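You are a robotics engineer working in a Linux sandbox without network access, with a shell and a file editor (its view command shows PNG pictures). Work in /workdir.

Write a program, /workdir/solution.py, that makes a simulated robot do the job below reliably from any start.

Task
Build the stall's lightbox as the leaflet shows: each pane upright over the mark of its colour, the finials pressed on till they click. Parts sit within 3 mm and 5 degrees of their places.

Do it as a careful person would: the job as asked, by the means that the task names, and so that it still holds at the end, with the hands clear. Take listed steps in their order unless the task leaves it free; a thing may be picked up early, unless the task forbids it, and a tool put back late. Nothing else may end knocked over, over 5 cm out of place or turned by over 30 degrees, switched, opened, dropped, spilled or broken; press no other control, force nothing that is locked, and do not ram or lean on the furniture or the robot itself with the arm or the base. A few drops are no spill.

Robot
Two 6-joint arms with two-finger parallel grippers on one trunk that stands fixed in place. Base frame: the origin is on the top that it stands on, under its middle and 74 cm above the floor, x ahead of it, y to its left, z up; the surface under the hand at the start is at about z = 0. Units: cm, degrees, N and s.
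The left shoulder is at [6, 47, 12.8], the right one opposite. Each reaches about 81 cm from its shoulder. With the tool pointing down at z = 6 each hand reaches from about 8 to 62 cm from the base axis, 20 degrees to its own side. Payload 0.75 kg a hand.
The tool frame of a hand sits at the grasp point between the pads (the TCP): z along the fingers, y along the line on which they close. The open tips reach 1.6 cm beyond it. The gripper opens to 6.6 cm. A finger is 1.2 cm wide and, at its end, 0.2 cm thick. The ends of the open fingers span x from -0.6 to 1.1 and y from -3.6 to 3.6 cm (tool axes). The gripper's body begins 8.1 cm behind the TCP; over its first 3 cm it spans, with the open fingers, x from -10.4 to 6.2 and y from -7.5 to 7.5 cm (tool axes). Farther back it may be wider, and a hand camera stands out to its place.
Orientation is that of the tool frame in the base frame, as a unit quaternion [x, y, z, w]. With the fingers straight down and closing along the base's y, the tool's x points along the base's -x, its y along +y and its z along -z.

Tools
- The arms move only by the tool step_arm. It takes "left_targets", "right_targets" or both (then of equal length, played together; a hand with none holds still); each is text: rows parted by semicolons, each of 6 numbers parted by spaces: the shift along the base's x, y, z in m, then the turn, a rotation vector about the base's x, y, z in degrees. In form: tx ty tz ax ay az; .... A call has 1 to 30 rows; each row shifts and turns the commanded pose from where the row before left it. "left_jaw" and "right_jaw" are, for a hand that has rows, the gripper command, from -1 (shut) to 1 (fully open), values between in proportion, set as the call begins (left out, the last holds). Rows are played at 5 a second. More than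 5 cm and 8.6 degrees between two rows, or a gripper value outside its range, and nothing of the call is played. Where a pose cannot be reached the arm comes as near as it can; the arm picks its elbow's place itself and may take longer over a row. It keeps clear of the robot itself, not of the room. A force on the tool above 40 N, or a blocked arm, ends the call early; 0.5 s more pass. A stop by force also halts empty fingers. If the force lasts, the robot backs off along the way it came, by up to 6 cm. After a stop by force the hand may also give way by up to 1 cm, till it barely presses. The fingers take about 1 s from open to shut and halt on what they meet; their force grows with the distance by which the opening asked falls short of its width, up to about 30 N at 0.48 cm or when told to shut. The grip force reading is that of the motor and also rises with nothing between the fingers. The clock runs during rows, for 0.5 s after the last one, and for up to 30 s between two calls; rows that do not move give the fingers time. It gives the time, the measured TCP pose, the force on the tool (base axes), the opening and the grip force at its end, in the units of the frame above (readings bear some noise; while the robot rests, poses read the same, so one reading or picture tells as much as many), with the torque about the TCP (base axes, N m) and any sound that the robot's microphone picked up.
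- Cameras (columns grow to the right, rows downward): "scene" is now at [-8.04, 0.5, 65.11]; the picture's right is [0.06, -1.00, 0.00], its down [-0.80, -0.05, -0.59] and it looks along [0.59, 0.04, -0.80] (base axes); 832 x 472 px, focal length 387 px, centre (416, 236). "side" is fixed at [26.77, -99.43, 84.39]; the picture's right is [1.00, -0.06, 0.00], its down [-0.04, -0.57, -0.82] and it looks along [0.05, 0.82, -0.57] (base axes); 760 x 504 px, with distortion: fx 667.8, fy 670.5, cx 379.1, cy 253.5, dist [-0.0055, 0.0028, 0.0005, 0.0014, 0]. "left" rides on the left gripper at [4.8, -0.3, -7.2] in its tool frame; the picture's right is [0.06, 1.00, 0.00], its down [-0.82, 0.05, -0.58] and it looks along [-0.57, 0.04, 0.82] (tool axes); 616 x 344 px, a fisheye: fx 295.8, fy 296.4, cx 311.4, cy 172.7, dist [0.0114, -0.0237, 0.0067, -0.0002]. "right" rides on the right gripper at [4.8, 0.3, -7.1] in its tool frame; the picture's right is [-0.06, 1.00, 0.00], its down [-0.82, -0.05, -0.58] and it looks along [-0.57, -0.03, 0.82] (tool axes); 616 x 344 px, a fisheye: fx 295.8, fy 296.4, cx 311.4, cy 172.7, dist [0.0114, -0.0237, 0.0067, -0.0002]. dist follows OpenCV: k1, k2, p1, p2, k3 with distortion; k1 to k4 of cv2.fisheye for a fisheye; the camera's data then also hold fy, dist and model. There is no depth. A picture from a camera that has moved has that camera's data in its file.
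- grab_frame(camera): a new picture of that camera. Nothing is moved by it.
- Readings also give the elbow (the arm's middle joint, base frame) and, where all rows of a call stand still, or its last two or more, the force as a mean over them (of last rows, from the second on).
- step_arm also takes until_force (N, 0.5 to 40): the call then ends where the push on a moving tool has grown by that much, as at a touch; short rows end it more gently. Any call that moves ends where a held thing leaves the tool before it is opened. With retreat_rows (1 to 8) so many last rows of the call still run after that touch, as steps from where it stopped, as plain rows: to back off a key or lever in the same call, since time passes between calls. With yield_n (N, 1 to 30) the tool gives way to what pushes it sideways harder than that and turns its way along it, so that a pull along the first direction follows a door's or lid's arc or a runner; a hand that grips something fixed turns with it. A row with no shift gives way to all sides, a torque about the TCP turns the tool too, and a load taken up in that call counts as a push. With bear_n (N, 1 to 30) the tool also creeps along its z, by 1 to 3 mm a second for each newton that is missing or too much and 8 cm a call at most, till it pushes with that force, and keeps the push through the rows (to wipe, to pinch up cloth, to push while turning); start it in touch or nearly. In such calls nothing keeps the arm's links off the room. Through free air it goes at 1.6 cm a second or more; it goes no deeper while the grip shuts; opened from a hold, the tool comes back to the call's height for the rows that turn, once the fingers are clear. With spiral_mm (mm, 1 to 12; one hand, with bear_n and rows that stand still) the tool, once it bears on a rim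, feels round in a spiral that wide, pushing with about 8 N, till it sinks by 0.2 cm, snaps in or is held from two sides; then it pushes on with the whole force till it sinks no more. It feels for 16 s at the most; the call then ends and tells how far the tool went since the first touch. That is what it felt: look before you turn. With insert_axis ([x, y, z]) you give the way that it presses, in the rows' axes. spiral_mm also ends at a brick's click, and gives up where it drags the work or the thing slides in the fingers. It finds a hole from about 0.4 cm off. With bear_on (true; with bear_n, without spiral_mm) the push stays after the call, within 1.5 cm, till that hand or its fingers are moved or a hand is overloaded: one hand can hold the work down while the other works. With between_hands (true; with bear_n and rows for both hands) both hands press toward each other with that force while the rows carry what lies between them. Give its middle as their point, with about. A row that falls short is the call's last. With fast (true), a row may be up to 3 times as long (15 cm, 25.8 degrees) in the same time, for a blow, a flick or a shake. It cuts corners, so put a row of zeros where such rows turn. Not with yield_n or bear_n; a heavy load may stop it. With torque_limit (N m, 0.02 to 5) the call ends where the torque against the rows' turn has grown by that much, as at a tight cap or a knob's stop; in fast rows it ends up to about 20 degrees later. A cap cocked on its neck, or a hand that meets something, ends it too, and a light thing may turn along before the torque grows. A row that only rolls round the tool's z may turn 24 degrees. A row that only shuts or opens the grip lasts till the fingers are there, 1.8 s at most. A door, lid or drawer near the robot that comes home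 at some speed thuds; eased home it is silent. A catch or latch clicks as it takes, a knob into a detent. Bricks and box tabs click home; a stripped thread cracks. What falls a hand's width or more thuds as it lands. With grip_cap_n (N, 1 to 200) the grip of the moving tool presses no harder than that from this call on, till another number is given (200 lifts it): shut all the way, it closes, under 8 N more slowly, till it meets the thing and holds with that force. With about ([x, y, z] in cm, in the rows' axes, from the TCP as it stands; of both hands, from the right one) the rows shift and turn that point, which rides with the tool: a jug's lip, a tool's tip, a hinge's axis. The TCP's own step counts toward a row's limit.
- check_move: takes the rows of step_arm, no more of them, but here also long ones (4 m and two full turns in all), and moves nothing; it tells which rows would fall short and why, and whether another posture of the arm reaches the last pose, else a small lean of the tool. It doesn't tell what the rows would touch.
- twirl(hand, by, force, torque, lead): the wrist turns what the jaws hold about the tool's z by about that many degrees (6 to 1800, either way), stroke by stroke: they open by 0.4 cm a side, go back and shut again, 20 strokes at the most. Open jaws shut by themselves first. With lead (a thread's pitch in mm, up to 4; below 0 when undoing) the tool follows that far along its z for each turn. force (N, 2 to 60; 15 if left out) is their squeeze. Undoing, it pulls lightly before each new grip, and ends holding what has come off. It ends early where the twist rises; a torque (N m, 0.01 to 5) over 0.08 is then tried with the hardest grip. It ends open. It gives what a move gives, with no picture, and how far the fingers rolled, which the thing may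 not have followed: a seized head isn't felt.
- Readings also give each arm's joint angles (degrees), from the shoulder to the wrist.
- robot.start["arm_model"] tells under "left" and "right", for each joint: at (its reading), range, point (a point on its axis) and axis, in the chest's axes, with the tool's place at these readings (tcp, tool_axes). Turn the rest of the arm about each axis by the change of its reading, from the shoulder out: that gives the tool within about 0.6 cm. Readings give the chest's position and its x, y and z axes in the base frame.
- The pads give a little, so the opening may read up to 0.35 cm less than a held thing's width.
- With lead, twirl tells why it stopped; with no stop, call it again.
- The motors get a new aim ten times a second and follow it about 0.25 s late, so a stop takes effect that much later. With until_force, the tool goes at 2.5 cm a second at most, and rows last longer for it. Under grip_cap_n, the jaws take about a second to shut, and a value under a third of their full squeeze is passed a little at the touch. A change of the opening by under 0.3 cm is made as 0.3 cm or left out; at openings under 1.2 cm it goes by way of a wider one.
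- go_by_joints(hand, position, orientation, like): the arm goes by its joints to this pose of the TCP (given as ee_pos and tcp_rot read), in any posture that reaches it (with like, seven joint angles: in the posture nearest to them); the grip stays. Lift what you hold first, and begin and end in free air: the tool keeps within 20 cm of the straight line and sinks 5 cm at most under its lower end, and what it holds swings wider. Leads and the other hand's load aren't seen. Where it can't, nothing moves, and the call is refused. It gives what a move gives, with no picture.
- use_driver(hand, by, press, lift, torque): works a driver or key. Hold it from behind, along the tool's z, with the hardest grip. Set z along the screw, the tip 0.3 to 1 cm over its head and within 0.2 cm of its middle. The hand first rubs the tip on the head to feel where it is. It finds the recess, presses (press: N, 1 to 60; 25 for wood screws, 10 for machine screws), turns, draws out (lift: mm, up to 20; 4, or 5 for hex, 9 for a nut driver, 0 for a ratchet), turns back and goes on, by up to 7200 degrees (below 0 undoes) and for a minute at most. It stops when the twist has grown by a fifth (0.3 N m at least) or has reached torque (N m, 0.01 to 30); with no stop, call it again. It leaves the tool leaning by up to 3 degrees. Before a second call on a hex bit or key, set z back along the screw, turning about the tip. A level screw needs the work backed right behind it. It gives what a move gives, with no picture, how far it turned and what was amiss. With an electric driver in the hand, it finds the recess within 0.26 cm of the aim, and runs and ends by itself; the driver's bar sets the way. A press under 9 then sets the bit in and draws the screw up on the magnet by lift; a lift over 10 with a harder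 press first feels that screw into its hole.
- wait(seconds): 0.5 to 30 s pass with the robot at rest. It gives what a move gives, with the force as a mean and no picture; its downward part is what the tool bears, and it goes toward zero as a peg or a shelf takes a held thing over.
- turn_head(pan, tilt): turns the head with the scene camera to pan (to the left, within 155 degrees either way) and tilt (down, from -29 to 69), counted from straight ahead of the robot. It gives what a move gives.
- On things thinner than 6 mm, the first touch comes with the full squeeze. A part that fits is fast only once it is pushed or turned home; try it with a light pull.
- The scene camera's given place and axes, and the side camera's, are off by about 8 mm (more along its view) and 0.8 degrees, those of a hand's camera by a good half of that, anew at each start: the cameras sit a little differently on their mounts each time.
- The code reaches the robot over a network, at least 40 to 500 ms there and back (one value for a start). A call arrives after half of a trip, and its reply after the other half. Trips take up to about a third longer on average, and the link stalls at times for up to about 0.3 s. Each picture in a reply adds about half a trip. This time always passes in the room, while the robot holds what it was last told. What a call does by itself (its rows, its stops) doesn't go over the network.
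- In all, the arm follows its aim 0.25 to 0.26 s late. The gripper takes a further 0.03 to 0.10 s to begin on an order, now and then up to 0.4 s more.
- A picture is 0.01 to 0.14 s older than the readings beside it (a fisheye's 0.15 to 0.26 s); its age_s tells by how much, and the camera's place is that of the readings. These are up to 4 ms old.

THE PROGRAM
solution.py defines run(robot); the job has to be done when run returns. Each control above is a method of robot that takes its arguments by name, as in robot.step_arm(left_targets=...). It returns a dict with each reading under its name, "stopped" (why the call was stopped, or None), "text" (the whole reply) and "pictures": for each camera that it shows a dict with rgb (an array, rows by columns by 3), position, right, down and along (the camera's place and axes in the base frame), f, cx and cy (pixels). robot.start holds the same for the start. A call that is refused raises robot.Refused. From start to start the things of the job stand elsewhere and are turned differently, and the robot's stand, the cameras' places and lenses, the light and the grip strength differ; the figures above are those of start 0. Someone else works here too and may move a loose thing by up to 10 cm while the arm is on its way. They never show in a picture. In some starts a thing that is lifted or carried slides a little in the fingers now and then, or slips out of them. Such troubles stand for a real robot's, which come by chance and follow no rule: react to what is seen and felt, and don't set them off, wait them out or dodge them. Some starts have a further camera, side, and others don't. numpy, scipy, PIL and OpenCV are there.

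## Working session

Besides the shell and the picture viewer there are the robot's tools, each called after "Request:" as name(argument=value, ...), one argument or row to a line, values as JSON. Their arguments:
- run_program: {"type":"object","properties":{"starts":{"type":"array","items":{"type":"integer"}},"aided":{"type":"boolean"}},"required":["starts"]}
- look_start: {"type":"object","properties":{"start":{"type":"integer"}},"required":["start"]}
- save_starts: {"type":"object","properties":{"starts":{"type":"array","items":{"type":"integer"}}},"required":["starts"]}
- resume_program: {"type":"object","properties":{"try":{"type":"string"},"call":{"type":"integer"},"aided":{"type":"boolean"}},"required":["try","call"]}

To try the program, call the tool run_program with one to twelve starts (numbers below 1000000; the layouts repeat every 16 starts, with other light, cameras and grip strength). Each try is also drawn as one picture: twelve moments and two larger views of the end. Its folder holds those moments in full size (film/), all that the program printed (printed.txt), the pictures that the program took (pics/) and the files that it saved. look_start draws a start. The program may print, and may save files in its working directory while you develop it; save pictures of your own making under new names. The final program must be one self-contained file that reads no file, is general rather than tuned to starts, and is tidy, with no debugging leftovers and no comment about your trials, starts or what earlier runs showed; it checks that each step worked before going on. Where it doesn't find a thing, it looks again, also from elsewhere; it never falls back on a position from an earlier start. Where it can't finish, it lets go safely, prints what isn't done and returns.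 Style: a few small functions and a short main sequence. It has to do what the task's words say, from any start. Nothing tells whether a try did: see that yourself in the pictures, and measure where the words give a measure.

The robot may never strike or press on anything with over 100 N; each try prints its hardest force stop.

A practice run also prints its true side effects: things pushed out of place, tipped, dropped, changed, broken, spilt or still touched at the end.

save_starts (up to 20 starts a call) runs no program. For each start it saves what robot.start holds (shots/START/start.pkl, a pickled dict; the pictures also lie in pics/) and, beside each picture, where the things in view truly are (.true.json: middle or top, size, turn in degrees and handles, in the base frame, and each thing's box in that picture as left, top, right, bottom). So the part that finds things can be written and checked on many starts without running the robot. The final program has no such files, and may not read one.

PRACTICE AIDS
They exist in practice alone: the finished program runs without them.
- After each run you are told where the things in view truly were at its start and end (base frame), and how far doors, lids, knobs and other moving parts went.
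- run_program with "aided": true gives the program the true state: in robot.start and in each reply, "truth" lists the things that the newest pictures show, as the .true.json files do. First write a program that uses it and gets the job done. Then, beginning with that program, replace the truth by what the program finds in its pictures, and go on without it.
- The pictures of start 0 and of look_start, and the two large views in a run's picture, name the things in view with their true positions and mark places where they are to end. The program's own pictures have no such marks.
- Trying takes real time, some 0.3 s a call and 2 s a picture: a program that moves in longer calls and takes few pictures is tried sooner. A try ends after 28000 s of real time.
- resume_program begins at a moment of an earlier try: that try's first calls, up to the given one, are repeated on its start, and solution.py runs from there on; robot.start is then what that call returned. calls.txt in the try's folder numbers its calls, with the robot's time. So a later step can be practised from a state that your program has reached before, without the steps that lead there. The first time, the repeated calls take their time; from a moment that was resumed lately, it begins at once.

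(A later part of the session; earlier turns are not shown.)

Request:
run_program(
  starts=[0,3,4,5],
  aided=true,
)

```text
start 0: the program ran to its end; ended at 419 s after 200 calls; force stops 0; side effects: none; picture: runs/040_start0/film.png
truly, at the start (base frame, cm): green lightbox pane middle [46.5, -30.5, 7.1], turned -90.0 degrees; orange lightbox pane middle [35.0, -30.5, 7.1], turned -90.0 degrees; yellow lightbox pane middle [35.0, -17.0, 7.1], turned -90.0 degrees; pink lightbox pane middle [46.5, -17.0, 7.1], turned -90.0 degrees; grooved post middle [45.3, 35.0, 9.0], turned -180.0 degrees; grooved post middle [45.3, 29.0, 9.0], turned 90.0 degrees; grooved post middle [45.3, 23.0, 9.0], turned -180.0 degrees; grooved post middle [45.3, 17.0, 9.0], turned 90.0 degrees; battery candle middle [24.9, -13.4, 4.2], turned -102.0 degrees; lightbox roof middle [32.4, 33.0, 3.5], turned 78.0 degrees; brass finial middle [30.4, -8.9, 1.6], turned 132.0 degrees; brass finial middle [22.4, 9.6, 1.6], turned 58.0 degrees; brass finial middle [28.8, -21.8, 1.6], turned 16.0 degrees; brass finial middle [30.0, -27.1, 1.6], turned -136.0 degrees; lightbox plinth middle [36.8, 2.0, 2.8], turned -90.0 degrees; lightbox board middle [36.8, 2.0, 1.5], turned -90.0 degrees
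truly, at the end (base frame, cm): green lightbox pane middle [46.5, -30.5, 7.1], turned -90.0 degrees; orange lightbox pane middle [13.8, -19.1, 0.2], turned -81.0 degrees; yellow lightbox pane middle [35.0, -17.0, 7.1], turned -90.0 degrees; pink lightbox pane middle [46.5, -17.0, 7.1], turned -90.0 degrees; grooved post middle [45.3, 35.0, 9.0], turned -180.0 degrees; grooved post middle [45.3, 29.0, 9.0], turned 90.0 degrees; grooved post middle [45.3, 23.0, 9.0], turned -180.0 degrees; grooved post middle [45.3, 17.0, 9.0], turned 90.0 degrees; battery candle middle [24.9, -13.4, 4.2], turned -102.0 degrees; lightbox roof middle [32.4, 33.0, 3.5], turned 78.0 degrees; brass finial middle [30.5, -8.9, 1.6], turned 132.0 degrees; brass finial middle [22.4, 9.6, 1.6], turned 58.0 degrees; brass finial middle [28.9, -21.8, 1.6], turned 16.0 degrees; brass finial middle [30.0, -27.1, 1.6], turned -136.0 degrees; lightbox plinth middle [36.8, 2.0, 2.8], turned -90.0 degrees; lightbox board middle [36.8, 2.0, 1.5], turned -90.0 degrees
 -1.5] 
   slide_flat #144 right to [-21.14 -21.67   1.76] | [-23.4 -20.7   0.2] yaw -73 tilt 90 [0.0, 0.4]
 [5] #148 stand_up orange pane true [-23.4 -20.7   0.2] yaw -73 tilt 90 | est-true [-0.   -0.09 -1.04] yaw 46.0 tilt 91.6 fit 0.47/134 moved [-0.78 -0.88 -0.82 -1.23  1.46 16.77]
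Setback: the orange pane has not come along.
       [-23.4 -20.7   0.2] yaw -73 tilt 90 [0.0, 0.4]
   find #153 orange pane 1.22 [-23.   -20.58  -0.14] [-0.    0.01 -1.  ]
   find_foot #157 [-23.1  -20.57  -0.03] up [0.95 0.3  0.  ] | [-23.4 -20.7   0.2] yaw -73 tilt 90 [0.0, 0.4]
   scoop #157 False
      slide_flat 0 0.00 miss [ 0.07  0.1  -0.55] F [-1.9 -4.8 21.6] 
      slide_flat 0 0.00 miss [-0.32  0.09 -0.48] F [ 1.3 -5.5 20.9] 
      slide_flat 0 0.00 miss [-0.67  0.02 -0.47] F [ 3.3 -2.8 18.8] 
      slide_flat 0 0.00 miss [-0.71 -0.17 -0.52] F [ 6.6 -0.5 18.5] 
      slide_flat 0 0.00 miss [-0.29 -0.38 -0.5 ] F [2.8 2.3 8. ] 
      slide_flat 0 0.00 miss [-0.15 -0.64 -0.53] F [ 1.5  3.  10.8] 
      slide_flat 0 0.00 miss [-0.14 -0.44 -0.49] F [0.  3.9 8.2] 
      slide_flat 0 0.00 miss [ 0.62 -0.45 -0.5 ] F [-6.8 -1.2 18.5] 
      slide_flat 0 0.00 miss [ 0.55 -0.6  -0.52] F [-6.2 -2.6 16.6] 
      slide_flat 0 0.00 miss [ 1.4  -0.6  -0.51] F [-13.6  -3.9  19.5] 
      slide_flat 0 0.00 miss [-0.07  0.09 -0.11] F [-1.2  0.4 -0.5] 
   slide_flat #171 right to [-21.15 -21.67   1.77] | [-23.  -21.3   0.2] yaw -79 tilt 90 [0.0, 0.4]
 [6] #175 stand_up orange pane true [-23.  -21.3   0.2] yaw -79 tilt 90 | est-true [ 0.23 -0.07 -0.36] yaw 99.6 tilt 90.0 fit 0.88/259 moved [ 0.07 -0.33 -0.35  1.36 -0.21  3.89]
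      pry_up 0 0.00 miss [-0.05  0.05 -0.18] F [-1.8 -1.3  4.6] [-23.  -21.3   0.2] yaw -79 tilt 90 [0.0, 0.4]
      pry_up 0 13.30 miss [ 0.04 -0.2  -0.24] F [-0.1  1.7 -0.5] [-23.  -21.3   0.2] yaw -79 tilt 90 [0.0, 0.4]
      pry_up 0 12.60 miss [ 0.19 -0.17 -0.21] F [-2.9  1.7  0.4] [-23.  -21.3   0.2] yaw -80 tilt 90 [0.0, 0.4]
      pry_up 0 11.70 miss [ 0.9  -0.36 -0.21] F [-7.1  0.7 11.7] [-23.  -21.1   0.2] yaw -81 tilt 90 [0.0, 0.4]
      pry_up 3 12.61 miss [-0.06 -0.11 -0.15] F [ 0.1  0.3 -2. ] 
      pry_up 7 12.07 miss [ 0.03 -0.09 -0.17] F [-0.7 -0.3 -1.7] 
      pry_up 14 11.63 miss [-0.01 -0.04 -0.08] F [ 0.3  0.4 -2. ] [-23.  -21.1   0.2] yaw -81 tilt 90 [0.0, 0.4]
      pry_up 22 11.15 miss [ 0.06 -0.08 -0.11] F [-0.6 -0.7 -1.4] 
Setback: the orange pane has slipped off the fingertip.
       [-23.  -21.1   0.2] yaw -81 tilt 90 [0.0, 0.4]
FAILED

start 3: the program ran to its end; ended at 496 s after 290 calls; force stops 0; side effects: none; picture: runs/040_start3/film.png
truly, at the start (base frame, cm): green lightbox pane middle [46.5, -30.5, 7.1], turned -90.0 degrees; orange lightbox pane middle [35.0, -30.5, 7.1], turned -90.0 degrees; yellow lightbox pane middle [35.0, -17.0, 7.1], turned -90.0 degrees; pink lightbox pane middle [46.5, -17.0, 7.1], turned -90.0 degrees; grooved post middle [45.3, 35.0, 9.0], turned -180.0 degrees; grooved post middle [45.3, 29.0, 9.0], turned 90.0 degrees; grooved post middle [45.3, 23.0, 9.0], turned -180.0 degrees; grooved post middle [45.3, 17.0, 9.0], turned 90.0 degrees; battery candle middle [18.8, 21.1, 3.4], turned 165.0 degrees; lightbox roof middle [30.8, 31.0, 3.5], turned -90.0 degrees; brass finial middle [26.4, 6.4, 1.6], turned -106.0 degrees; brass finial middle [26.4, -0.3, 1.6], turned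 -149.0 degrees; brass finial middle [29.6, -33.4, 1.6], turned -76.0 degrees; brass finial middle [25.2, -26.2, 1.6], turned -170.0 degrees; lightbox plinth middle [36.8, 2.0, 2.8], turned -90.0 degrees; lightbox board middle [36.8, 2.0, 1.5], turned -90.0 degrees
truly, at the end (base frame, cm): green lightbox pane middle [46.5, -30.5, 7.1], turned -90.0 degrees; orange lightbox pane middle [35.0, -30.5, 7.1], turned -90.0 degrees; yellow lightbox pane middle [14.6, -19.5, 0.2], turned -90.0 degrees; pink lightbox pane middle [46.5, -17.0, 7.1], turned -90.0 degrees; grooved post middle [45.3, 35.0, 9.0], turned -180.0 degrees; grooved post middle [45.3, 29.0, 9.0], turned 90.0 degrees; grooved post middle [45.3, 23.0, 9.0], turned -180.0 degrees; grooved post middle [45.3, 17.0, 9.0], turned 90.0 degrees; battery candle middle [18.8, 21.1, 3.4], turned 165.0 degrees; lightbox roof middle [30.8, 31.0, 3.5], turned -90.0 degrees; brass finial middle [26.4, 6.4, 1.6], turned -106.0 degrees; brass finial middle [26.4, -0.3, 1.6], turned -149.0 degrees; brass finial middle [29.7, -33.4, 1.6], turned -76.0 degrees; brass finial middle [25.2, -26.2, 1.6], turned -170.0 degrees; lightbox plinth middle [36.8, 2.0, 2.8], turned -90.0 degrees; lightbox board middle [36.8, 2.0, 1.5], turned -90.0 degrees
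[-22.2 -21.4   0.2] yaw -90 tilt 90 [0.0, 0.4]
      pry_up 3 12.33 miss [ 0.09  0.04 -0.09] F [-0.5 -0.4 -1.8] 
      pry_up 7 11.93 miss [ 0.06 -0.04  0.08] F [ 0.2 -0.5 -1.2] 
      pry_up 14 11.49 miss [0.06 0.06 0.04] F [-0.7 -0.3 -1.1] [-22.2 -21.4   0.2] yaw -90 tilt 90 [0.0, 0.4]
      pry_up 22 11.04 miss [0.06 0.09 0.06] F [ 0.3  0.3 -2. ] 
Setback: the yellow pane has slipped off the fingertip.
       [-22.2 -21.4   0.2] yaw -90 tilt 90 [0.0, 0.4]
   find #242 yellow pane 1.33 [-22.09 -21.37   0.11] [-0. -0.  1.]
   find_foot #247 [-22.08 -21.37   0.1 ] up [ 1. -0. -0.] | [-22.2 -21.4   0.2] yaw -90 tilt 90 [0.0, 0.4]
   scoop #247 False
      slide_flat 0 0.00 miss [-0.06 -0.01 -0.6 ] F [-0.6 -6.7 30. ] 
      slide_flat 0 0.00 miss [-0.75  0.04 -0.52] F [ 6.2 -5.2 23.6] 
      slide_flat 0 0.00 miss [-0.77 -0.25 -0.47] F [ 5.  -0.7 17.2] 
      slide_flat 0 0.00 miss [-1.14 -0.33 -0.52] F [ 6.6 -1.5 20.1] 
      slide_flat 0 0.00 miss [-0.97 -0.57 -0.52] F [ 5.2  0.6 14.5] 
      slide_flat 0 0.00 miss [-0.48 -0.47 -0.48] F [3.8 3.2 6.6] 
      slide_flat 0 0.00 miss [-0.46 -0.67 -0.49] F [ 1.9  1.8 16.7] 
      slide_flat 0 0.00 miss [ 0.5  -0.68 -0.49] F [-3.2  2.9 15. ] 
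      slide_flat 0 0.00 miss [ 0.47 -0.66 -0.5 ] F [-6.8  1.  16. ] 
      slide_flat 0 0.00 miss [ 0.81 -0.58 -0.48] F [-8.5 -1.5 15.8] 
      slide_flat 0 0.00 miss [-0.18  0.13  0.08] F [ 1.1 -1.3 -1.4] 
   slide_flat #261 right to [-21.43 -21.7    1.9 ] | [-22.2 -21.5   0.2] yaw -90 tilt 90 [0.0, 0.4]
 [6] #265 stand_up yellow pane true [-22.2 -21.5   0.2] yaw -90 tilt 90 | est-true [ 0.14 -0.   -0.07] yaw -173.0 tilt 89.5 fit 0.89/203 moved [ 0.08  0.    0.12 -0.14 -0.35  0.06]
      pry_up 0 0.00 miss [ 0.07  0.08 -0.38] F [-1.9 -6.3 17.5] [-22.2 -21.5   0.2] yaw -90 tilt 90 [0.0, 0.4]
      pry_up 0 13.30 miss [-0.03  0.   -0.01] F [-0.8  1.5 -0.7] [-22.2 -21.5   0.2] yaw -90 tilt 90 [0.0, 0.4]
      pry_up 0 12.60 miss [-0.08 -0.17 -0.11] F [-0.2  2.5 -1. ] [-22.2 -21.5   0.2] yaw -90 tilt 90 [0.0, 0.4]
      pry_up 0 11.70 miss [ 0.54 -0.18 -0.12] F [-5.2 -1.9 11.6] [-22.2 -21.5   0.2] yaw -90 tilt 90 [0.0, 0.4]
      pry_up 3 12.25 miss [ 0.03 -0.09 -0.06] F [ 0.1  1.4 -0.3] 
      pry_up 7 11.79 miss [-0.   -0.06 -0.03] F [ 0.5 -0.4 -2. ] 
      pry_up 14 11.30 miss [0.06 0.13 0.01] F [-0.9 -0.7 -1.8] [-22.2 -21.5   0.2] yaw -90 tilt 90 [0.0, 0.4]
Setback: the yellow pane has slipped off the fingertip.
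       [-22.2 -21.5   0.2] yaw -90 tilt 90 [0.0, 0.4]
FAILED

start 4: the program ran to its end; ended at 511 s after 220 calls; force stops 0; side effects: none; picture: runs/040_start4/film.png
truly, at the start (base frame, cm): green lightbox pane middle [46.5, -20.5, 7.1], turned -90.0 degrees; orange lightbox pane middle [35.0, -20.5, 7.1], turned -90.0 degrees; yellow lightbox pane middle [35.0, -7.0, 7.1], turned -90.0 degrees; pink lightbox pane middle [46.5, -7.0, 7.1], turned -90.0 degrees; grooved post middle [45.3, 45.0, 9.0], turned 180.0 degrees; grooved post middle [45.3, 39.0, 9.0], turned 90.0 degrees; grooved post middle [45.3, 33.0, 9.0], turned 180.0 degrees; grooved post middle [45.3, 27.0, 9.0], turned 90.0 degrees; battery candle middle [18.5, 10.6, 3.4], turned -64.0 degrees; lightbox roof middle [30.7, 38.8, 3.5], turned 91.0 degrees; brass finial middle [22.9, -0.8, 1.6], turned -179.0 degrees; brass finial middle [18.4, 19.8, 0.8], turned 42.0 degrees; brass finial middle [20.8, -14.7, 1.6], turned 175.0 degrees; brass finial middle [32.1, -24.4, 1.6], turned 172.0 degrees; lightbox plinth middle [36.8, 12.0, 2.8], turned -90.0 degrees; lightbox board middle [36.8, 12.0, 1.5], turned -90.0 degrees
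truly, at the end (base frame, cm): green lightbox pane middle [46.5, -20.5, 7.1], turned -90.0 degrees; orange lightbox pane middle [35.0, -20.5, 7.1], turned -90.0 degrees; yellow lightbox pane middle [35.0, -7.0, 7.1], turned -90.0 degrees; pink lightbox pane middle [17.7, 11.1, 2.6], turned 37.0 degrees; grooved post middle [45.3, 45.0, 9.0], turned -180.0 degrees; grooved post middle [45.3, 39.0, 9.0], turned 90.0 degrees; grooved post middle [45.3, 33.0, 9.0], turned -180.0 degrees; grooved post middle [45.3, 27.0, 9.0], turned 90.0 degrees; battery candle middle [15.9, 4.2, 1.9], turned 1.0 degrees; lightbox roof middle [30.7, 38.8, 3.5], turned 91.0 degrees; brass finial middle [22.9, -0.8, 1.6], turned -179.0 degrees; brass finial middle [18.6, 20.1, 0.8], turned 76.0 degrees; brass finial middle [20.8, -14.7, 1.6], turned 175.0 degrees; brass finial middle [32.1, -24.4, 1.6], turned 172.0 degrees; lightbox plinth middle [36.8, 12.0, 2.8], turned -90.0 degrees; lightbox board middle [36.8, 12.0, 1.5], turned -90.0 degrees
e_on #56 right gap 0.66 tip [-0.28  3.5  10.12] skew -27
   take_up #58 gap 0.32 est [ 10.17 -20.76   6.57] | [ 10.1 -20.8   6.7] yaw 62 tilt 61 [3.4, 10.1]
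   scoop #59 True
   plan left True True
 [3] #64 close_on pink pane true [-16.3 -12.2  20.7] yaw 90 tilt 3 | est-true [ 0.09  0.39 -0.07] yaw -179.8 tilt 2.6 fit 0.54/78 moved [ 0.1   0.1  -0.15 -0.17 -0.23 -0.  ]
   close_on #69 left gap 0.32 tip [0.   0.9  7.43] skew 0
RESCUED t=161 est [-0.28  5.16 26.13] | [-0.1  5.2 26.2] yaw 180 tilt 3 [19.7, 32.7]
   #76 t=164  ['heard: thud']
DROP pink pane from [-0.28  5.16 26.13] -> [-19.1  -0.9   2.6] yaw 37 tilt 99 [0.0, 5.2]
   find #82 pink pane 0.39 [-18.52  -1.19   7.04] [-0.41  0.91 -0.04]
   find #84 pink pane 0.27 [-18.51  -1.22   7.05] [-0.47  0.88  0.04]
   find #104 pink pane 0.30 [-18.91  -0.79   7.06] [-0.39  0.92  0.03]
   find #106 pink pane 0.31 [-20.82  -1.02   6.24] [-0.79 -0.61  0.02]
Setback: the pink pane cannot be found.
       [-19.1  -0.9   2.6] yaw 37 tilt 99 [0.0, 5.2]
   find #111 pink pane 0.46 [-16.47   1.51   5.09] [-0.55 -0.34  0.76]
   find #113 pink pane 0.61 [-20.9   -0.55   6.27] [-0.74 -0.68  0.02]
   find #133 pink pane 0.47 [-20.75  -0.49   6.26] [ 0.74  0.68 -0.  ]
   find #135 pink pane 0.47 [-20.89  -0.34   6.25] [ 0.74  0.67 -0.  ]
Setback: the pink pane cannot be found.
       [-19.1  -0.9   2.6] yaw 37 tilt 99 [0.0, 5.2]
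   find #140 pink pane 0.28 [-18.03   1.58   6.26] [-0.83 -0.56 -0.02]
   find #142 pink pane 0.55 [-21.2   -1.88   6.15] [-0.64 -0.77 -0.02]
   find #161 pink pane 0.27 [16.17 -7.05  8.14] [-0.86 -0.24 -0.45]
   find #163 pink pane 0.26 [-21.27  -1.26   6.22] [-0.81 -0.59  0.04]
Setback: the pink pane cannot be found.
       [-19.1  -0.9   2.6] yaw 37 tilt 99 [0.0, 5.2]
   find #168 pink pane 0.33 [-3.91  3.45  5.96] [ 0.81 -0.22 -0.55]
   find #170 pink pane 0.72 [-17.61  -2.78   7.03] [-0.69  0.72 -0.06]
   find #189 pink pane 0.37 [17.29 -3.79  7.87] [0.96 0.05 0.28]
   find #191 pink pane 0.34 [-16.94  -3.3    6.24] [ 0.82 -0.58  0.02]
Setback: the pink pane cannot be found.
       [-19.1  -0.9   2.6] yaw 37 tilt 99 [0.0, 5.2]
   find #196 pink pane 0.32 [-9.11 23.08  4.94] [ 0.14 -0.64 -0.76]
   find #198 pink pane 0.45 [-1.59  5.62  5.09] [ 0.01 -0.94 -0.33]
   find #217 pink pane 0.34 [17.42 -3.69  7.67] [ 0.95 -0.03  0.32]
   find #219 pink pane 0.23 [21.21 -5.6   7.8 ] [ 0.88  0.09 -0.47]
Setback: the pink pane cannot be found.
       [-19.1  -0.9   2.6] yaw 37 tilt 99 [0.0, 5.2]
FAILED

start 5: the program ran to its end; ended at 451 s after 238 calls; force stops 0; side effects: none; picture: runs/040_start5/film.png
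truly, at the start (base frame, cm): green lightbox pane middle [46.5, -25.5, 7.1], turned -90.0 degrees; orange lightbox pane middle [35.0, -25.5, 7.1], turned -90.0 degrees; yellow lightbox pane middle [35.0, -12.0, 7.1], turned -90.0 degrees; pink lightbox pane middle [46.5, -12.0, 7.1], turned -90.0 degrees; grooved post middle [45.3, 40.0, 9.0], turned -180.0 degrees; grooved post middle [45.3, 34.0, 9.0], turned 90.0 degrees; grooved post middle [45.3, 28.0, 9.0], turned -180.0 degrees; grooved post middle [45.3, 22.0, 9.0], turned 90.0 degrees; battery candle middle [23.7, 1.0, 4.2], turned -124.0 degrees; lightbox roof middle [31.7, 33.0, 3.5], turned 32.0 degrees; brass finial middle [31.2, -6.7, 1.6], turned -105.0 degrees; brass finial middle [18.1, 0.6, 0.8], turned -13.0 degrees; brass finial middle [30.3, -23.8, 1.6], turned -52.0 degrees; brass finial middle [25.3, -20.6, 1.6], turned -149.0 degrees; lightbox plinth middle [36.8, 7.0, 2.8], turned -90.0 degrees; lightbox board middle [36.8, 7.0, 1.5], turned -90.0 degrees
truly, at the end (base frame, cm): green lightbox pane middle [46.5, -25.5, 7.1], turned -90.0 degrees; orange lightbox pane middle [14.7, -17.2, 0.2], turned -12.0 degrees; yellow lightbox pane middle [35.0, -12.0, 7.1], turned -90.0 degrees; pink lightbox pane middle [46.5, -12.0, 7.1], turned -90.0 degrees; grooved post middle [45.3, 40.0, 9.0], turned -180.0 degrees; grooved post middle [45.3, 34.0, 9.0], turned 90.0 degrees; grooved post middle [45.3, 28.0, 9.0], turned -180.0 degrees; grooved post middle [45.3, 22.0, 9.0], turned 90.0 degrees; battery candle middle [23.7, 1.0, 4.2], turned -124.0 degrees; lightbox roof middle [31.7, 33.0, 3.5], turned 32.0 degrees; brass finial middle [31.2, -6.7, 1.6], turned -105.0 degrees; brass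 finial middle [18.1, 0.6, 0.8], turned -13.0 degrees; brass finial middle [30.3, -23.8, 1.6], turned -52.0 degrees; brass finial middle [25.3, -20.6, 1.6], turned -149.0 degrees; orange t-shirt middle [33.7, -45.8, 3.2], its own corners (two of the hem, then the upper outer ends) [[33.3, -37.9, 0.1], [34.1, -45.1, 0.1], [23.9, -50.7, 0.1], [41.4, -40.3, 0.1]], the middle of its top edge [31.4, -54.2, 0.5], 20% lying open; lightbox plinth middle [36.8, 7.0, 2.8], turned -90.0 degrees
0.2 1.8 1.3] 
      slide_flat 0 0.00 miss [-0.25 -0.28 -0.55] F [-0.5  2.3  3.2] 
      slide_flat 0 0.00 miss [-0.19 -0.22 -0.47] F [-0.3  2.8  1. ] 
      slide_flat 0 0.00 miss [-0.26 -0.14 -0.49] F [0.6 2.  0.7] 
      slide_flat 0 0.00 miss [-0.22 -0.1  -0.51] F [ 1.1  1.1 -0.8] 
      slide_flat 0 0.00 miss [-0.18  0.05 -0.15] F [-1.4 -1.5  0.8] 
      slide_flat 0 0.00 miss [ 0.48 -0.01 -0.45] F [-8.9 -9.9 19.1] 
      slide_flat 0 0.00 miss [ 1.43 -0.01 -0.54] F [-17.7 -14.3  24.9] 
      slide_flat 0 0.00 miss [-0.23 -0.12 -0.35] F [ 0.3 -0.5 -2.3] 
   slide_flat #202 right to [-19.95 -29.65   1.92] | [-23.8 -22.3   0.2] yaw -19 tilt 90 [0.0, 0.4]
 [7] #206 stand_up orange pane true [-23.8 -22.3   0.2] yaw -19 tilt 90 | est-true [ 2.78 -7.98 -0.02] yaw -84.8 tilt 89.9 fit 0.02/4 moved [-0.   -0.07 -0.03  0.01  0.08 -1.53]
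Setback: the orange pane has not come along.
       [-23.8 -22.3   0.2] yaw -19 tilt 90 [0.0, 0.4]
   find #211 orange pane 1.28 [-23.57 -22.17   0.1 ] [-0.01 -0.03 -1.  ]
   find_foot #215 [-23.6  -22.21   0.1 ] up [-0.33 -0.94  0.02] | [-23.8 -22.3   0.2] yaw -19 tilt 90 [0.0, 0.4]
   scoop #215 False
      slide_flat 0 0.00 miss [ 0.01 -0.11 -0.52] F [-3.  -3.8 19.6] 
      slide_flat 0 0.00 miss [-0.23 -0.12 -0.5 ] F [ 0.  -3.5 17.6] 
      slide_flat 0 0.00 miss [-0.42 -0.13 -0.51] F [ 2.1 -3.1 15.6] 
      slide_flat 0 0.00 miss [-0.45 -0.26 -0.47] F [ 2.9 -1.8 11.9] 
      slide_flat 0 0.00 miss [-0.09 -0.38 -0.53] F [1.2 2.8 2.2] 
      slide_flat 0 0.00 miss [-0.17 -0.39 -0.48] F [1.1 2.8 2.4] 
      slide_flat 0 0.00 miss [-0.25 -0.29 -0.49] F [-0.1  2.8  1.8] 
      slide_flat 0 0.00 miss [-0.15 -0.3  -0.51] F [-0.1  2.6  2.9] 
      slide_flat 0 0.00 miss [-0.16 -0.23 -0.5 ] F [-0.3  2.2  1.3] 
      slide_flat 0 0.00 miss [-0.19 -0.24 -0.49] F [ 0.1  2.2 -1.1] 
      slide_flat 0 0.00 miss [ 0.12 -0.31 -0.45] F [-4.3 -2.6  9.3] 
      slide_flat 0 0.00 miss [ 0.19 -0.27 -0.51] F [-4.2 -2.6  8.2] 
      slide_flat 0 0.00 miss [ 0.52 -0.3  -0.47] F [-6.3 -5.  13.3] 
      slide_flat 0 0.00 miss [-0.11  0.02 -0.21] F [-1.9 -0.3 -2.1] 
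   slide_flat #233 right to [-19.94 -29.66   1.9 ] | [-22.1 -24.2   0.2] yaw -12 tilt 90 [0.0, 0.4]
 [8] #237 stand_up orange pane true [-22.1 -24.2   0.2] yaw -12 tilt 90 | est-true [-0.86 -5.13  0.23] yaw -22.4 tilt 90.0 fit 0.19/49 moved [ -0.47   0.46   0.18  -0.03   0.05 -12.06]
Setback: the orange pane has not come along.
       [-22.1 -24.2   0.2] yaw -12 tilt 90 [0.0, 0.4]
FAILED
```

```bash
cd /workdir; for s in 0 3; do echo == $s; cut -c1-190 runs/040_start$s/printed.txt | head -75; done
```

```text
== 0
 [1] #26 close_on orange pane true [ -1.8 -32.5   7.1] yaw -90 tilt 2 | est-true [ 0.15  0.17 -0.03] yaw -0.1 tilt 0.7 fit 0.96/199 moved [-0.1  -0.01 -0.01  0.11  0.67 -0.48]
   close_on #31 right gap 0.30 tip [0.   0.7  7.29] skew 0
DROP orange pane from [-25.87 -20.32   7.26] -> [-26.4 -20.7   0.2] yaw -62 tilt 90 [0.0, 0.4]
   find #41 orange pane 1.22 [-26.15 -20.54   0.01] [0. 0. 1.]
   find_foot #45 [-26.1  -20.71  -0.02] up [0.88 0.48 0.  ] | [-26.4 -20.7   0.2] yaw -62 tilt 90 [0.0, 0.4]
   scoop #45 False
      slide_flat 0 0.00 miss [ 0.04  0.12 -0.48] F [-1.4 -6.3 21.2] 
      slide_flat 0 0.00 miss [ 0.29 -0.2  -0.53] F [-5.3 -5.9 19.2] 
      slide_flat 0 0.00 miss [ 0.43 -0.28 -0.53] F [-6.8 -3.8 17.9] 
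      slide_flat 0 0.00 miss [ 0.44 -0.38 -0.49] F [-5.8 -3.4 15.6] 
      slide_flat 0 0.00 miss [-0.01 -0.76 -0.53] F [-0.1  5.6 13.4] 
      slide_flat 0 0.00 miss [-0.16 -0.29 -0.53] F [1.1 4.7 7.3] 
      slide_flat 0 0.00 miss [-0.25 -0.5  -0.48] F [ 2.3  2.7 13.4] 
      slide_flat 0 0.00 miss [ 0.63 -0.46 -0.49] F [-5.1  0.  17. ] 
      slide_flat 0 0.00 miss [ 0.5  -0.56 -0.51] F [-6.3 -2.  17.5] 
      slide_flat 0 0.00 miss [ 1.19 -0.53 -0.53] F [-10.9  -2.   17.9] 
      slide_flat 0 0.00 miss [-0.15  0.05 -0.15] F [ 0.1 -0.2 -2.1] 
   slide_flat #60 right to [-21.6  -22.01   1.78] | [-23.8 -21.3   0.2] yaw -65 tilt 90 [0.0, 0.4]
 [2] #64 stand_up orange pane true [-23.8 -21.3   0.2] yaw -65 tilt 90 | est-true [ 0.38 -0.1  -0.15] yaw -52.0 tilt 90.2 fit 0.29/69 moved [-0.59 -2.11 -0.11  0.85  0.33 22.7 ]
Setback: the orange pane has not come along.
       [-23.8 -21.3   0.2] yaw -65 tilt 90 [0.0, 0.4]
   find #69 orange pane 1.14 [-23.56 -21.32   0.21] [-0. -0.  1.]
   find_foot #73 [-23.53 -21.3    0.13] up [0.91 0.41 0.  ] | [-23.8 -21.3   0.2] yaw -65 tilt 90 [0.0, 0.4]
   scoop #73 False
      slide_flat 0 0.00 miss [ 0.08  0.13 -0.37] F [-0.9 -2.8 15.7] 
      slide_flat 0 0.00 miss [-0.16  0.07 -0.49] F [-0.2 -4.7 17.8] 
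      slide_flat 0 0.00 miss [-0.38  0.03 -0.53] F [ 2.9 -5.2 16.2] 
      slide_flat 0 0.00 miss [-0.57 -0.04 -0.46] F [ 3.4 -2.2 19.3] 
      slide_flat 0 0.00 miss [-0.48 -0.36 -0.52] F [ 3.7  0.  15.7] 
      slide_flat 0 0.00 miss [-0.49 -0.53 -0.53] F [ 4.7  2.2 12.3] 
      slide_flat 0 0.00 miss [-0.36 -0.54 -0.5 ] F [ 4.3  1.9 12.1] 
      slide_flat 0 0.00 miss [ 0.64 -0.51 -0.52] F [-5.2  1.8 17.1] 
      slide_flat 0 0.00 miss [ 0.42 -0.33 -0.51] F [-5.1 -0.5 11.6] 
      slide_flat 0 0.00 miss [ 1.38 -0.36 -0.5 ] F [-13.2  -3.1  16.2] 
      slide_flat 0 0.00 miss [-0.02 -0.08 -0.28] F [-0.5 -0.7 -1.6] 
   slide_flat #88 right to [-21.6  -22.03   1.93] | [-23.6 -21.7   0.2] yaw -68 tilt 90 [0.0, 0.4]
 [3] #92 stand_up orange pane true [-23.6 -21.7   0.2] yaw -68 tilt 90 | est-true [ 0.81 -0.12  0.09] yaw -76.8 tilt 90.0 fit 0.08/18 moved [-0.35 -0.63  0.12  0.24 -0.04  8.07]
Setback: the orange pane has not come along.
       [-23.6 -21.7   0.2] yaw -68 tilt 90 [0.0, 0.4]
   find #97 orange pane 1.23 [-23.27 -21.72  -0.22] [-0.  0. -1.]
   find_foot #101 [-23.29 -21.73  -0.15] up [0.93 0.37 0.  ] | [-23.6 -21.7   0.2] yaw -68 tilt 90 [0.0, 0.4]
   scoop #101 False
      slide_flat 0 0.00 miss [ 0.02  0.13 -0.59] F [-3.1 -8.8 29.8] 
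      slide_flat 0 0.00 miss [-0.3   0.1  -0.52] F [ 0.5 -5.6 25.8] 
      slide_flat 0 0.00 miss [-0.62  0.03 -0.5 ] F [ 3.8 -4.2 20.9] 
      slide_flat 0 0.00 miss [-0.79 -0.07 -0.51] F [ 5.6 -3.6 21.1] 
      slide_flat 0 0.00 miss [-0.69 -0.22 -0.54] F [ 5.5 -0.6 14.8] 
      slide_flat 0 0.00 miss [-0.64 -0.31 -0.5 ] F [ 5.8  0.8 15.7] 
      slide_flat 0 0.00 miss [-0.57 -0.36 -0.49] F [ 5.   0.9 13.2] 
      slide_flat 0 0.00 miss [ 0.45 -0.34 -0.51] F [-3.9 -1.2 20.1] 
      slide_flat 0 0.00 miss [ 0.52 -0.57 -0.53] F [-6.4 -2.2 20.1] 
      slide_flat 0 0.00 miss [ 1.18 -0.57 -0.49] F [-10.7  -1.5  17.5] 
      slide_flat 0 0.00 miss [-0.09  0.03 -0.08] F [ 0.6 -0.4 -1.6] 
   slide_flat #116 right to [-21.6  -22.05   1.65] | [-23.5 -21.2   0.2] yaw -71 tilt 90 [0.0, 0.4]
 [4] #120 stand_up orange pane true [-23.5 -21.2   0.2] yaw -71 tilt 90 | est-true [ 0.24 -0.09 -0.46] yaw 117.7 tilt 90.1 fit 0.61/138 moved [-0.53 -1.22 -0.32  0.26  0.01 17.46]
Setback: the orange pane has not come along.
       [-23.5 -21.2   0.2] yaw -71 tilt 90 [0.0, 0.4]
   find #125 orange pane 1.21 [-23.22 -21.11  -0.04] [-0.   -0.02  1.  ]
   find_foot #130 [-23.18 -21.15  -0.04] up [0.95 0.32 0.  ] | [-23.5 -21.2   0.2] yaw -71 tilt 90 [0.0, 0.4]
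   scoop #130 False
      slide_flat 0 0.00 miss [ 0.01  0.06 -0.56] F [ 0.5 -7.  23.5] 
      slide_flat 0 0.00 miss [-0.29 -0.   -0.48] F [ 2.8 -5.  19.9] 
      slide_flat 0 0.00 miss [-0.62 -0.05 -0.5 ] F [ 4.6 -2.2 18.3] 
      slide_flat 0 0.00 miss [-0.69 -0.19 -0.52] F [ 4.4 -0.4 15.9] 
      slide_flat 0 0.00 miss [-0.56 -0.27 -0.49] F [ 5.2 -0.4 14. ] 
      slide_flat 0 0.00 miss [-0.48 -0.34 -0.5 ] F [ 3.9 -1.6 14.7] 
      slide_flat 0 0.00 miss [-0.38 -0.39 -0.51] F [ 4.8 -1.1 13.7] 
      slide_flat 0 0.00 miss [ 0.47 -0.38 -0.5 ] F [-4.8 -4.4 15.5] 
      slide_flat 0 0.00 miss [ 0.91 -0.46 -0.52] F [-8.6 -4.5 18.2] 
      slide_flat 0 0.00 miss [ 1.87 -0.47 -0.52] F [-17.5  -8.4  22.2] 
      slide_flat 0 0.00 miss [-0.12  0.04 -0.13] F [ 0.6 -1.  -1.5] 
   slide_flat #144 right to [-21.14 -21.67   1.76] | [-23.4 -20.7   0.2] yaw -73 tilt 90 [0.0, 0.4]
 [5] #148 stand_up orange pane true [-23.4 -20.7   0.2] yaw -73 tilt 90 | est-true [-0.   -0.09 -1.04] yaw 46.0 tilt 91.6 fit 0.47/134 moved [-0.78 -0.88 -0.82 -1.23  1.46 16.77]
Setback: the orange pane has not come along.
       [-23.4 -20.7   0.2] yaw -73 tilt 90 [0.0, 0.4]
== 3
 [1] #28 close_on yellow pane true [ -1.8 -19.    7.1] yaw -90 tilt 2 | est-true [ 0.09 -0.11 -0.07] yaw -0.1 tilt 0.6 fit 0.76/132 moved [-0.07  0.04 -0.03  0.04  0.57 -0.1 ]
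   close_on #34 left gap 0.30 tip [-0.   -1.07  7.6 ] skew -0
DROP yellow pane from [-24.72 -23.76   6.63] -> [-23.1 -22.2   3.2] yaw -75 tilt 90 [0.0, 6.4]
   find #44 yellow pane 0.96 [-22.96 -21.55   1.55] [ 0.   -0.13  0.99]
   find_foot #49 [-22.96 -22.01   0.16] up [0.98 0.19 0.  ] | [-23.1 -22.1   0.2] yaw -79 tilt 90 [0.0, 0.4]
   scoop #49 False
      slide_flat 0 0.00 miss [-0.03 -0.03 -0.49] F [-2.1 -4.8 18.8] 
      slide_flat 0 0.00 miss [-0.46 -0.04 -0.5 ] F [ 3.3 -3.5 19.3] 
      slide_flat 0 0.00 miss [-0.84 -0.05 -0.53] F [ 4.9 -5.  22.9] 
      slide_flat 0 0.00 miss [-0.96 -0.23 -0.52] F [ 5.2 -1.6 15.3] 
      slide_flat 0 0.00 miss [-0.9  -0.19 -0.48] F [ 4.9 -2.8 15.8] 
      slide_flat 0 0.00 miss [-0.84 -0.09 -0.5 ] F [ 4.9 -3.7 20.7] 
      slide_flat 0 0.00 miss [-0.78 -0.05 -0.5 ] F [ 4.4 -4.8 19.1] 
      slide_flat 0 0.00 miss [ 0.19 -0.11 -0.48] F [-3.9 -6.3 15.5] 
      slide_flat 0 0.00 miss [ 0.52 -0.32 -0.51] F [-6.9 -7.  18.1] 
      slide_flat 0 0.00 miss [ 1.25 -0.57 -0.52] F [-12.9  -5.5  20.3] 
      slide_flat 0 0.00 miss [-0.22 -0.05 -0.1 ] F [-0.4  0.4 -2.4] 
   slide_flat #64 right to [-21.18 -21.66   1.96] | [-22.8 -20.9   0.2] yaw -84 tilt 90 [0.0, 0.4]
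 [2] #68 stand_up yellow pane true [-22.8 -20.9   0.2] yaw -84 tilt 90 | est-true [ 0.16  0.04 -0.12] yaw -62.2 tilt 90.3 fit 0.97/278 moved [-0.05 -0.11  0.12 -1.09  0.28  1.45]
      pry_up 0 0.00 miss [-0.02 -0.02 -0.39] F [-3.2 -2.8 15.5] [-22.8 -20.9   0.2] yaw -84 tilt 90 [0.0, 0.4]
      pry_up 0 13.30 miss [ 0.05 -0.15 -0.18] F [-1.   1.6 -0.6] [-22.8 -20.9   0.2] yaw -84 tilt 90 [0.0, 0.4]
      pry_up 0 12.60 miss [0.18 0.05 0.13] F [-1.7  0.7  4.9] [-22.6 -20.7   0.2] yaw -86 tilt 90 [0.0, 0.4]
      pry_up 0 11.70 miss [ 0.37  0.01 -0.18] F [-2.5  0.9  1. ] [-22.2 -20.2   0.2] yaw -90 tilt 90 [0.0, 0.4]
      pry_up 3 12.08 miss [ 0.08  0.09 -0.06] F [-0.3  0.2 -1.5] 
      pry_up 7 11.67 miss [0.16 0.13 0.02] F [-0.8 -0.1 -1.7] 
      pry_up 14 11.33 miss [0.08 0.13 0.19] F [-0.5 -0.2 -2.4] [-22.2 -20.2   0.2] yaw -90 tilt 90 [0.0, 0.4]
Setback: the yellow pane has slipped off the fingertip.
       [-22.2 -20.2   0.2] yaw -90 tilt 90 [0.0, 0.4]
   find #95 yellow pane 1.34 [-22.02 -20.06   0.03] [-0. -0.  1.]
   find_foot #100 [-22.06 -20.11   0.06] up [ 1.  0. -0.] | [-22.2 -20.2   0.2] yaw -90 tilt 90 [0.0, 0.4]
   scoop #100 False
      slide_flat 0 0.00 miss [-0.08 -0.01 -0.62] F [-0.4 -5.6 29.9] 
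      slide_flat 0 0.00 miss [-0.8   0.04 -0.52] F [ 5.1 -4.2 19.9] 
      slide_flat 0 0.00 miss [-0.97 -0.17 -0.51] F [ 6.1  0.1 16.5] 
      slide_flat 0 0.00 miss [-0.85 -0.32 -0.5 ] F [ 5.4  0.9 14.9] 
      slide_flat 0 0.00 miss [-0.22 -0.35 -0.52] F [2.1 2.6 3.7] 
      slide_flat 0 0.00 miss [-0.08 -0.38 -0.5 ] F [0.9 2.7 4.3] 
      slide_flat 0 0.00 miss [-0.07 -0.37 -0.49] F [1.  1.8 3.9] 
      slide_flat 0 0.00 miss [ 0.26 -0.17 -0.46] F [-4.8 -1.8  8.5] 
      slide_flat 0 0.00 miss [ 0.54 -0.36 -0.48] F [-5.8 -3.1 15.1] 
      slide_flat 0 0.00 miss [ 0.89 -0.46 -0.49] F [-9.4 -4.7 20.7] 
      slide_flat 0 0.00 miss [-0.25  0.14 -0.19] F [ 0.2 -0.8 -2.4] 
   slide_flat #114 right to [-20.95 -22.18   1.86] | [-22.3 -21.1   0.2] yaw -89 tilt 90 [0.0, 0.4]
 [3] #118 stand_up yellow pane true [-22.3 -21.1   0.2] yaw -89 tilt 90 | est-true [ 0.05 -0.   -0.17] yaw 147.4 tilt 89.1 fit 1.00/229 moved [-0.04 -0.03 -0.03 -0.96 -0.65  0.65]
      pry_up 0 0.00 miss [-0.01 -0.09 -0.39] F [-2.3 -4.8 12.9] [-22.3 -21.1   0.2] yaw -89 tilt 90 [0.0, 0.4]
      pry_up 0 13.30 miss [ 0.02 -0.09 -0.04] F [ 0.2  0.6 -0.2] [-22.3 -21.1   0.2] yaw -89 tilt 90 [0.0, 0.4]
      pry_up 0 12.60 miss [-0.02 -0.08  0.05] F [-0.3  0.5  0.3] [-22.3 -21.1   0.2] yaw -89 tilt 90 [0.0, 0.4]
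      pry_up 0 11.70 miss [ 0.41 -0.19 -0.19] F [-3.3  1.5  1.3] [-22.2 -21.    0.2] yaw -90 tilt 90 [0.0, 0.4]
      pry_up 3 12.11 miss [ 0.07  0.05 -0.05] F [-0.9  0.  -2.3] 
      pry_up 7 11.70 miss [ 0.11 -0.02 -0.04] F [-0.9 -1.1 -0.7] 
      pry_up 14 11.30 miss [ 0.04  0.1  -0.  ] F [ 1.2 -0.1 -1.1] [-22.2 -21.    0.2] yaw -90 tilt 90 [0.0, 0.4]
Setback: the yellow pane has slipped off the fingertip.
       [-22.2 -21.    0.2] yaw -90 tilt 90 [0.0, 0.4]
   find #142 yellow pane 1.33 [-22.08 -20.94   0.06] [ 0.01  0.   -1.  ]
   find_foot #147 [-22.1  -20.98   0.08] up [ 1.  0. -0.] | [-22.2 -21.    0.2] yaw -90 tilt 90 [0.0, 0.4]
   scoop #147 False
      slide_flat 0 0.00 miss [-0.06  0.17 -0.61] F [-2.1 -5.7 24.6] 
      slide_flat 0 0.00 miss [-0.8   0.18 -0.5 ] F [ 5.  -3.1 18.5] 
      slide_flat 0 0.00 miss [-0.96 -0.08 -0.51] F [ 5.  -1.4 17.6] 
      slide_flat 0 0.00 miss [-0.99 -0.16 -0.55] F [ 5.3 -0.1 16.6] 
      slide_flat 0 0.00 miss [-0.84 -0.45 -0.49] F [ 4.1  2.8 12.7] 
      slide_flat 0 0.00 miss [-0.49 -0.42 -0.51] F [3.7 4.  8.3] 
      slide_flat 0 0.00 miss [-0.4  -0.69 -0.51] F [ 2.4  4.1 11.8] 
      slide_flat 0 0.00 miss [ 0.52 -0.53 -0.47] F [-4.6  2.9 16.4] 
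      slide_flat 0 0.00 miss [ 0.48 -0.38 -0.47] F [-5.3 -0.9 14. ] 
      slide_flat 0 0.00 miss [ 0.81 -0.3  -0.5 ] F [-9.6 -4.  17.2] 
      slide_flat 0 0.00 miss [-0.38  0.14  0.03] F [ 0.9  0.  -1.7] 
   slide_flat #161 right to [-20.9  -22.     1.88] | [-22.3 -21.5   0.2] yaw -90 tilt 90 [0.0, 0.4]
 [4] #165 stand_up yellow pane true [-22.3 -21.5   0.2] yaw -90 tilt 90 | est-true [ 0.26 -0.04 -0.04] yaw 32.2 tilt 89.7 fit 1.00/230 moved [ 0.12  0.05  0.19 -0.33 -0.28 -0.08]
      pry_up 0 0.00 miss [ 0.07  0.04 -0.39] F [-3.7 -2.9 11.5] [-22.3 -21.5   0.2] yaw -90 tilt 90 [0.0, 0.4]
      pry_up 0 13.30 miss [ 0.1  -0.03 -0.17] F [-1.1  1.7 -1.6] [-22.3 -21.5   0.2] yaw -90 tilt 90 [0.0, 0.4]
      pry_up 0 12.60 miss [0.26 0.1  0.13] F [-5.6 -1.2  9.1] [-22.3 -21.5   0.2] yaw -90 tilt 90 [0.0, 0.4]
      pry_up 0 11.70 miss [ 0.62 -0.05  0.07] F [-5.4  1.7 -1.1] [-22.2 -21.5   0.2] yaw -90 tilt 90 [0.0, 0.4]
      pry_up 3 12.33 miss [0.   0.04 0.1 ] F [ 0.4 -0.9 -1.5] 
      pry_up 7 11.82 miss [-0.15  0.06  0.15] F [-0.1 -0.5 -0.5] 
```

```bash
cd /workdir && for s in 5; do echo == $s; cut -c1-190 runs/040_start$s/printed.txt | head -60; done; head -12 runs/040_start4/printed.txt | cut -c1-190
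```

```text
== 5
 [1] #26 close_on orange pane true [ -1.8 -32.5   7.1] yaw -90 tilt 2 | est-true [ 0.45  0.27 -0.03] yaw 0.0 tilt 0.5 fit 0.88/134 moved [ 0.11 -0.07 -0.01  0.48  0.05  0.07]
   close_on #31 right gap 0.31 tip [0.   1.07 9.1 ] skew 0
   #34 t=65  ['heard: thud']
DROP orange pane from [ -0.58 -31.74  26.55] -> [ -0.1 -31.1   2.9] yaw -159 tilt 84 [0.8, 5.0]
   find #40 orange pane 1.23 [  0.01 -30.84   2.75] [ 0.27 -0.    0.96]
   find_foot #44 [  0.01 -30.8    2.68] up [-0.33  0.94  0.1 ] | [ -0.1 -31.1   2.9] yaw -159 tilt 84 [0.8, 5.0]
 [2] #48 close_on orange pane true [ -0.1 -31.1   2.9] yaw -159 tilt 84 | est-true [ 0.14  0.12 -0.39] yaw -3.2 tilt 83.5 fit 0.89/156 moved [-0.18 -0.17 -0.04  0.3   0.16 -0.69]
   close_on #54 right gap 0.80 tip [-0.   -3.5  10.16] skew -18
   take_up #56 gap 0.30 est [ -0.04 -30.97   6.17] | [ -0.2 -30.9   6.5] yaw -159 tilt 65 [2.4, 10.6]
   scoop #57 True
   plan left True True
 [3] #62 close_on orange pane true [-16.3 -12.6  20.3] yaw -90 tilt 3 | est-true [ 0.16 -0.24 -0.07] yaw 0.2 tilt 2.8 fit 0.94/137 moved [ 0.17  0.02  0.04  0.23 -1.25 -0.05]
   close_on #67 left gap 0.30 tip [-0.   -0.9   7.43] skew -0
RESCUED t=156 est [ 0.08 -5.44 26.94] | [-0.2 -5.4 27. ] yaw 1 tilt 2 [20.6, 33.3]
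   #74 t=160  ['heard: thud, thud']
   #75 t=162  ['left hand out of reach, approached as far as the arm can: row 7 (row 7: the arm is stretched; short by 0.6 cm and 0.0 degrees)']
DROP orange pane from [ 0.08 -5.44 26.94] -> [-14.2 -17.2   1. ] yaw -88 tilt 90 [0.8, 1.2]
   find #82 orange pane 0.45 [-12.63 -17.72   7.05] [-0.04  1.    0.01]
   find #84 orange pane 1.27 [-14.06 -17.11   1.09] [-0.04 -0.01 -1.  ]
   find_foot #89 [-13.99 -17.08   0.86] up [-1.   -0.04  0.01] | [-14.2 -17.2   1. ] yaw -88 tilt 90 [0.8, 1.2]
   scoop #89 False
      slide_flat 0 0.00 miss [ 0.06  0.02 -0.53] F [-1.1 -3.9 16.8] 
      slide_flat 0 0.00 miss [-0.72  0.05 -0.52] F [3.2 1.8 4.4] 
      slide_flat 0 0.00 miss [-0.52 -0.13 -0.48] F [4.1 1.2 2.7] 
      slide_flat 0 0.00 miss [-0.6  -0.05 -0.48] F [2.7 2.2 5. ] 
      slide_flat 0 0.00 miss [-0.1  -0.07 -0.23] F [1.1 2.1 0.5] 
      slide_flat 0 0.00 miss [-0.55 -0.15 -0.37] F [1.  0.7 8.1] 
      slide_flat 0 0.00 miss [-0.86 -0.08 -0.37] F [4.6 1.3 7.8] 
      slide_flat 0 0.00 miss [-0.01 -0.25 -0.48] F [0.  3.7 1.9] 
      slide_flat 0 0.00 miss [ 0.07 -0.15 -0.51] F [-0.9  2.9  0.5] 
      slide_flat 0 0.00 miss [-0.02 -0.06 -0.55] F [ 0.3  2.8 -0.1] 
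      slide_flat 0 0.00 miss [-0.08 -0.04 -0.51] F [-0.2  2.2  0.1] 
      slide_flat 0 0.00 miss [-0.05 -0.02 -0.57] F [-0.5  3.  -0.8] 
      slide_flat 0 0.00 miss [-0.11 -0.03 -0.59] F [ 0.5  1.6 -1.2] 
      slide_flat 0 0.00 miss [-0.06  0.06 -0.3 ] F [-0.6 -1.9  0.1] 
      slide_flat 0 0.00 miss [ 0.05  0.13 -0.32] F [-1.6 -2.5 -0.1] 
      slide_flat 0 0.00 miss [-0.02  0.05 -0.22] F [-1.4 -1.2  0.2] 
      slide_flat 0 0.00 miss [ 0.    0.03 -0.52] F [-0.4 -0.5 -1.2] 
   slide_flat #110 right to [-21.09 -30.31   2.66] | [-19.  -18.    0.8] yaw -60 tilt 94 [0.0, 1.6]
 [4] #114 stand_up orange pane true [-19.  -18.    0.8] yaw -60 tilt 94 | est-true [ -3.37 -11.99  -0.48] yaw -87.1 tilt 90.0 fit 0.00/0 moved [ 0.  0.  0. -0. -0.  0.]
Setback: the orange pane has not come along.
       [-19.  -18.    0.8] yaw -60 tilt 94 [0.0, 1.6]
   find #119 orange pane 1.23 [-18.64 -17.79   0.67] [ 0.06  0.   -1.  ]
   find_foot #123 [-18.74 -17.79   0.57] up [-0.86 -0.51 -0.06] | [-19.  -18.    0.8] yaw -60 tilt 94 [0.0, 1.6]
   scoop #123 False
      slide_flat 0 0.00 miss [-0.05 -0.03 -0.65] F [-2.2 -4.5 18.5] 
      slide_flat 0 0.00 miss [-0.61 -0.11 -0.45] F [2.9 0.2 4. ] 
      slide_flat 0 0.00 miss [-0.37 -0.07 -0.38] F [2.2 2.1 1.2] 
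      slide_flat 0 0.00 miss [-0.94 -0.2  -0.43] F [ 3.4 -0.3 10.2] 
      slide_flat 0 0.00 miss [-0.07 -0.25 -0.46] F [1.1 3.9 2.6] 
      slide_flat 0 0.00 miss [-0.01 -0.24 -0.54] F [-0.6  2.3  0.8] 
      slide_flat 0 0.00 miss [-0.03 -0.09 -0.43] F [-0.3  2.4 -0.2] 
      slide_flat 0 0.00 miss [-0.05 -0.13 -0.52] F [-0.6  1.8 -1.1] 
      slide_flat 0 0.00 miss [-0.05 -0.24 -0.52] F [ 0.6  1.7 -0.4] 
      slide_flat 0 0.00 miss [-0.05 -0.08 -0.52] F [ 1.3  2.6 -0.5] 
      slide_flat 0 0.00 miss [ 0.05 -0.03 -0.35] F [-1.1 -1.1  0.1] 
      slide_flat 0 0.00 miss [ 0.14  0.14 -0.24] F [-0.5 -1.2  0. ] 
      slide_flat 0 0.00 miss [ 0.12 -0.03 -0.37] F [-1.4 -0.8  1. ] 
      slide_flat 0 0.00 miss [-0.01 -0.08 -0.47] F [ 0.8 -0.5 -1.9] 
   slide_flat #140 right to [-20.95 -30.18   2.37] | [-21.6 -19.6   0.7] yaw -44 tilt 92 [0.0, 1.3]
 [1] #26 close_on pink pane true [  9.7 -19.    7.1] yaw -90 tilt 2 | est-true [-0.03 -0.09 -0.18] yaw -0.4 tilt 1.9 fit 0.84/163 moved [-0.27 -0.03 -0.12 -0.24  1.93  0.51]
   close_on #33 left gap 0.32 tip [-0.   -1.07  7.6 ] skew -0
DROP pink pane from [ 3.63 -9.95 15.35] -> [  9.7 -21.3   3.2] yaw 63 tilt 90 [3.0, 3.4]
   find #42 pink pane 1.23 [  9.77 -21.24   3.12] [ 0.01 -0.01  1.  ]
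   find_foot #46 [  9.78 -21.23   3.01] up [ 0.89 -0.45 -0.01] | [  9.7 -21.3   3.2] yaw 63 tilt 90 [3.0, 3.4]
 [2] #50 close_on pink pane true [  9.7 -21.3   3.2] yaw 63 tilt 90 | est-true [ 0.22  0.14 -0.12] yaw 58.5 tilt 90.1 fit 0.77/154 moved [-0.11  0.2  -0.01 -0.52  0.25  0.58]
   close_on #56 right gap 0.66 tip [-0.28  3.5  10.12] skew -27
   take_up #58 gap 0.32 est [ 10.17 -20.76   6.57] | [ 10.1 -20.8   6.7] yaw 62 tilt 61 [3.4, 10.1]
   scoop #59 True
   plan left True True
 [3] #64 close_on pink pane true [-16.3 -12.2  20.7] yaw 90 tilt 3 | est-true [ 0.09  0.39 -0.07] yaw -179.8 tilt 2.6 fit 0.54/78 moved [ 0.1   0.1  -0.15 -0.17 -0.23 -0.  ]
   close_on #69 left gap 0.32 tip [0.   0.9  7.43] skew 0
```

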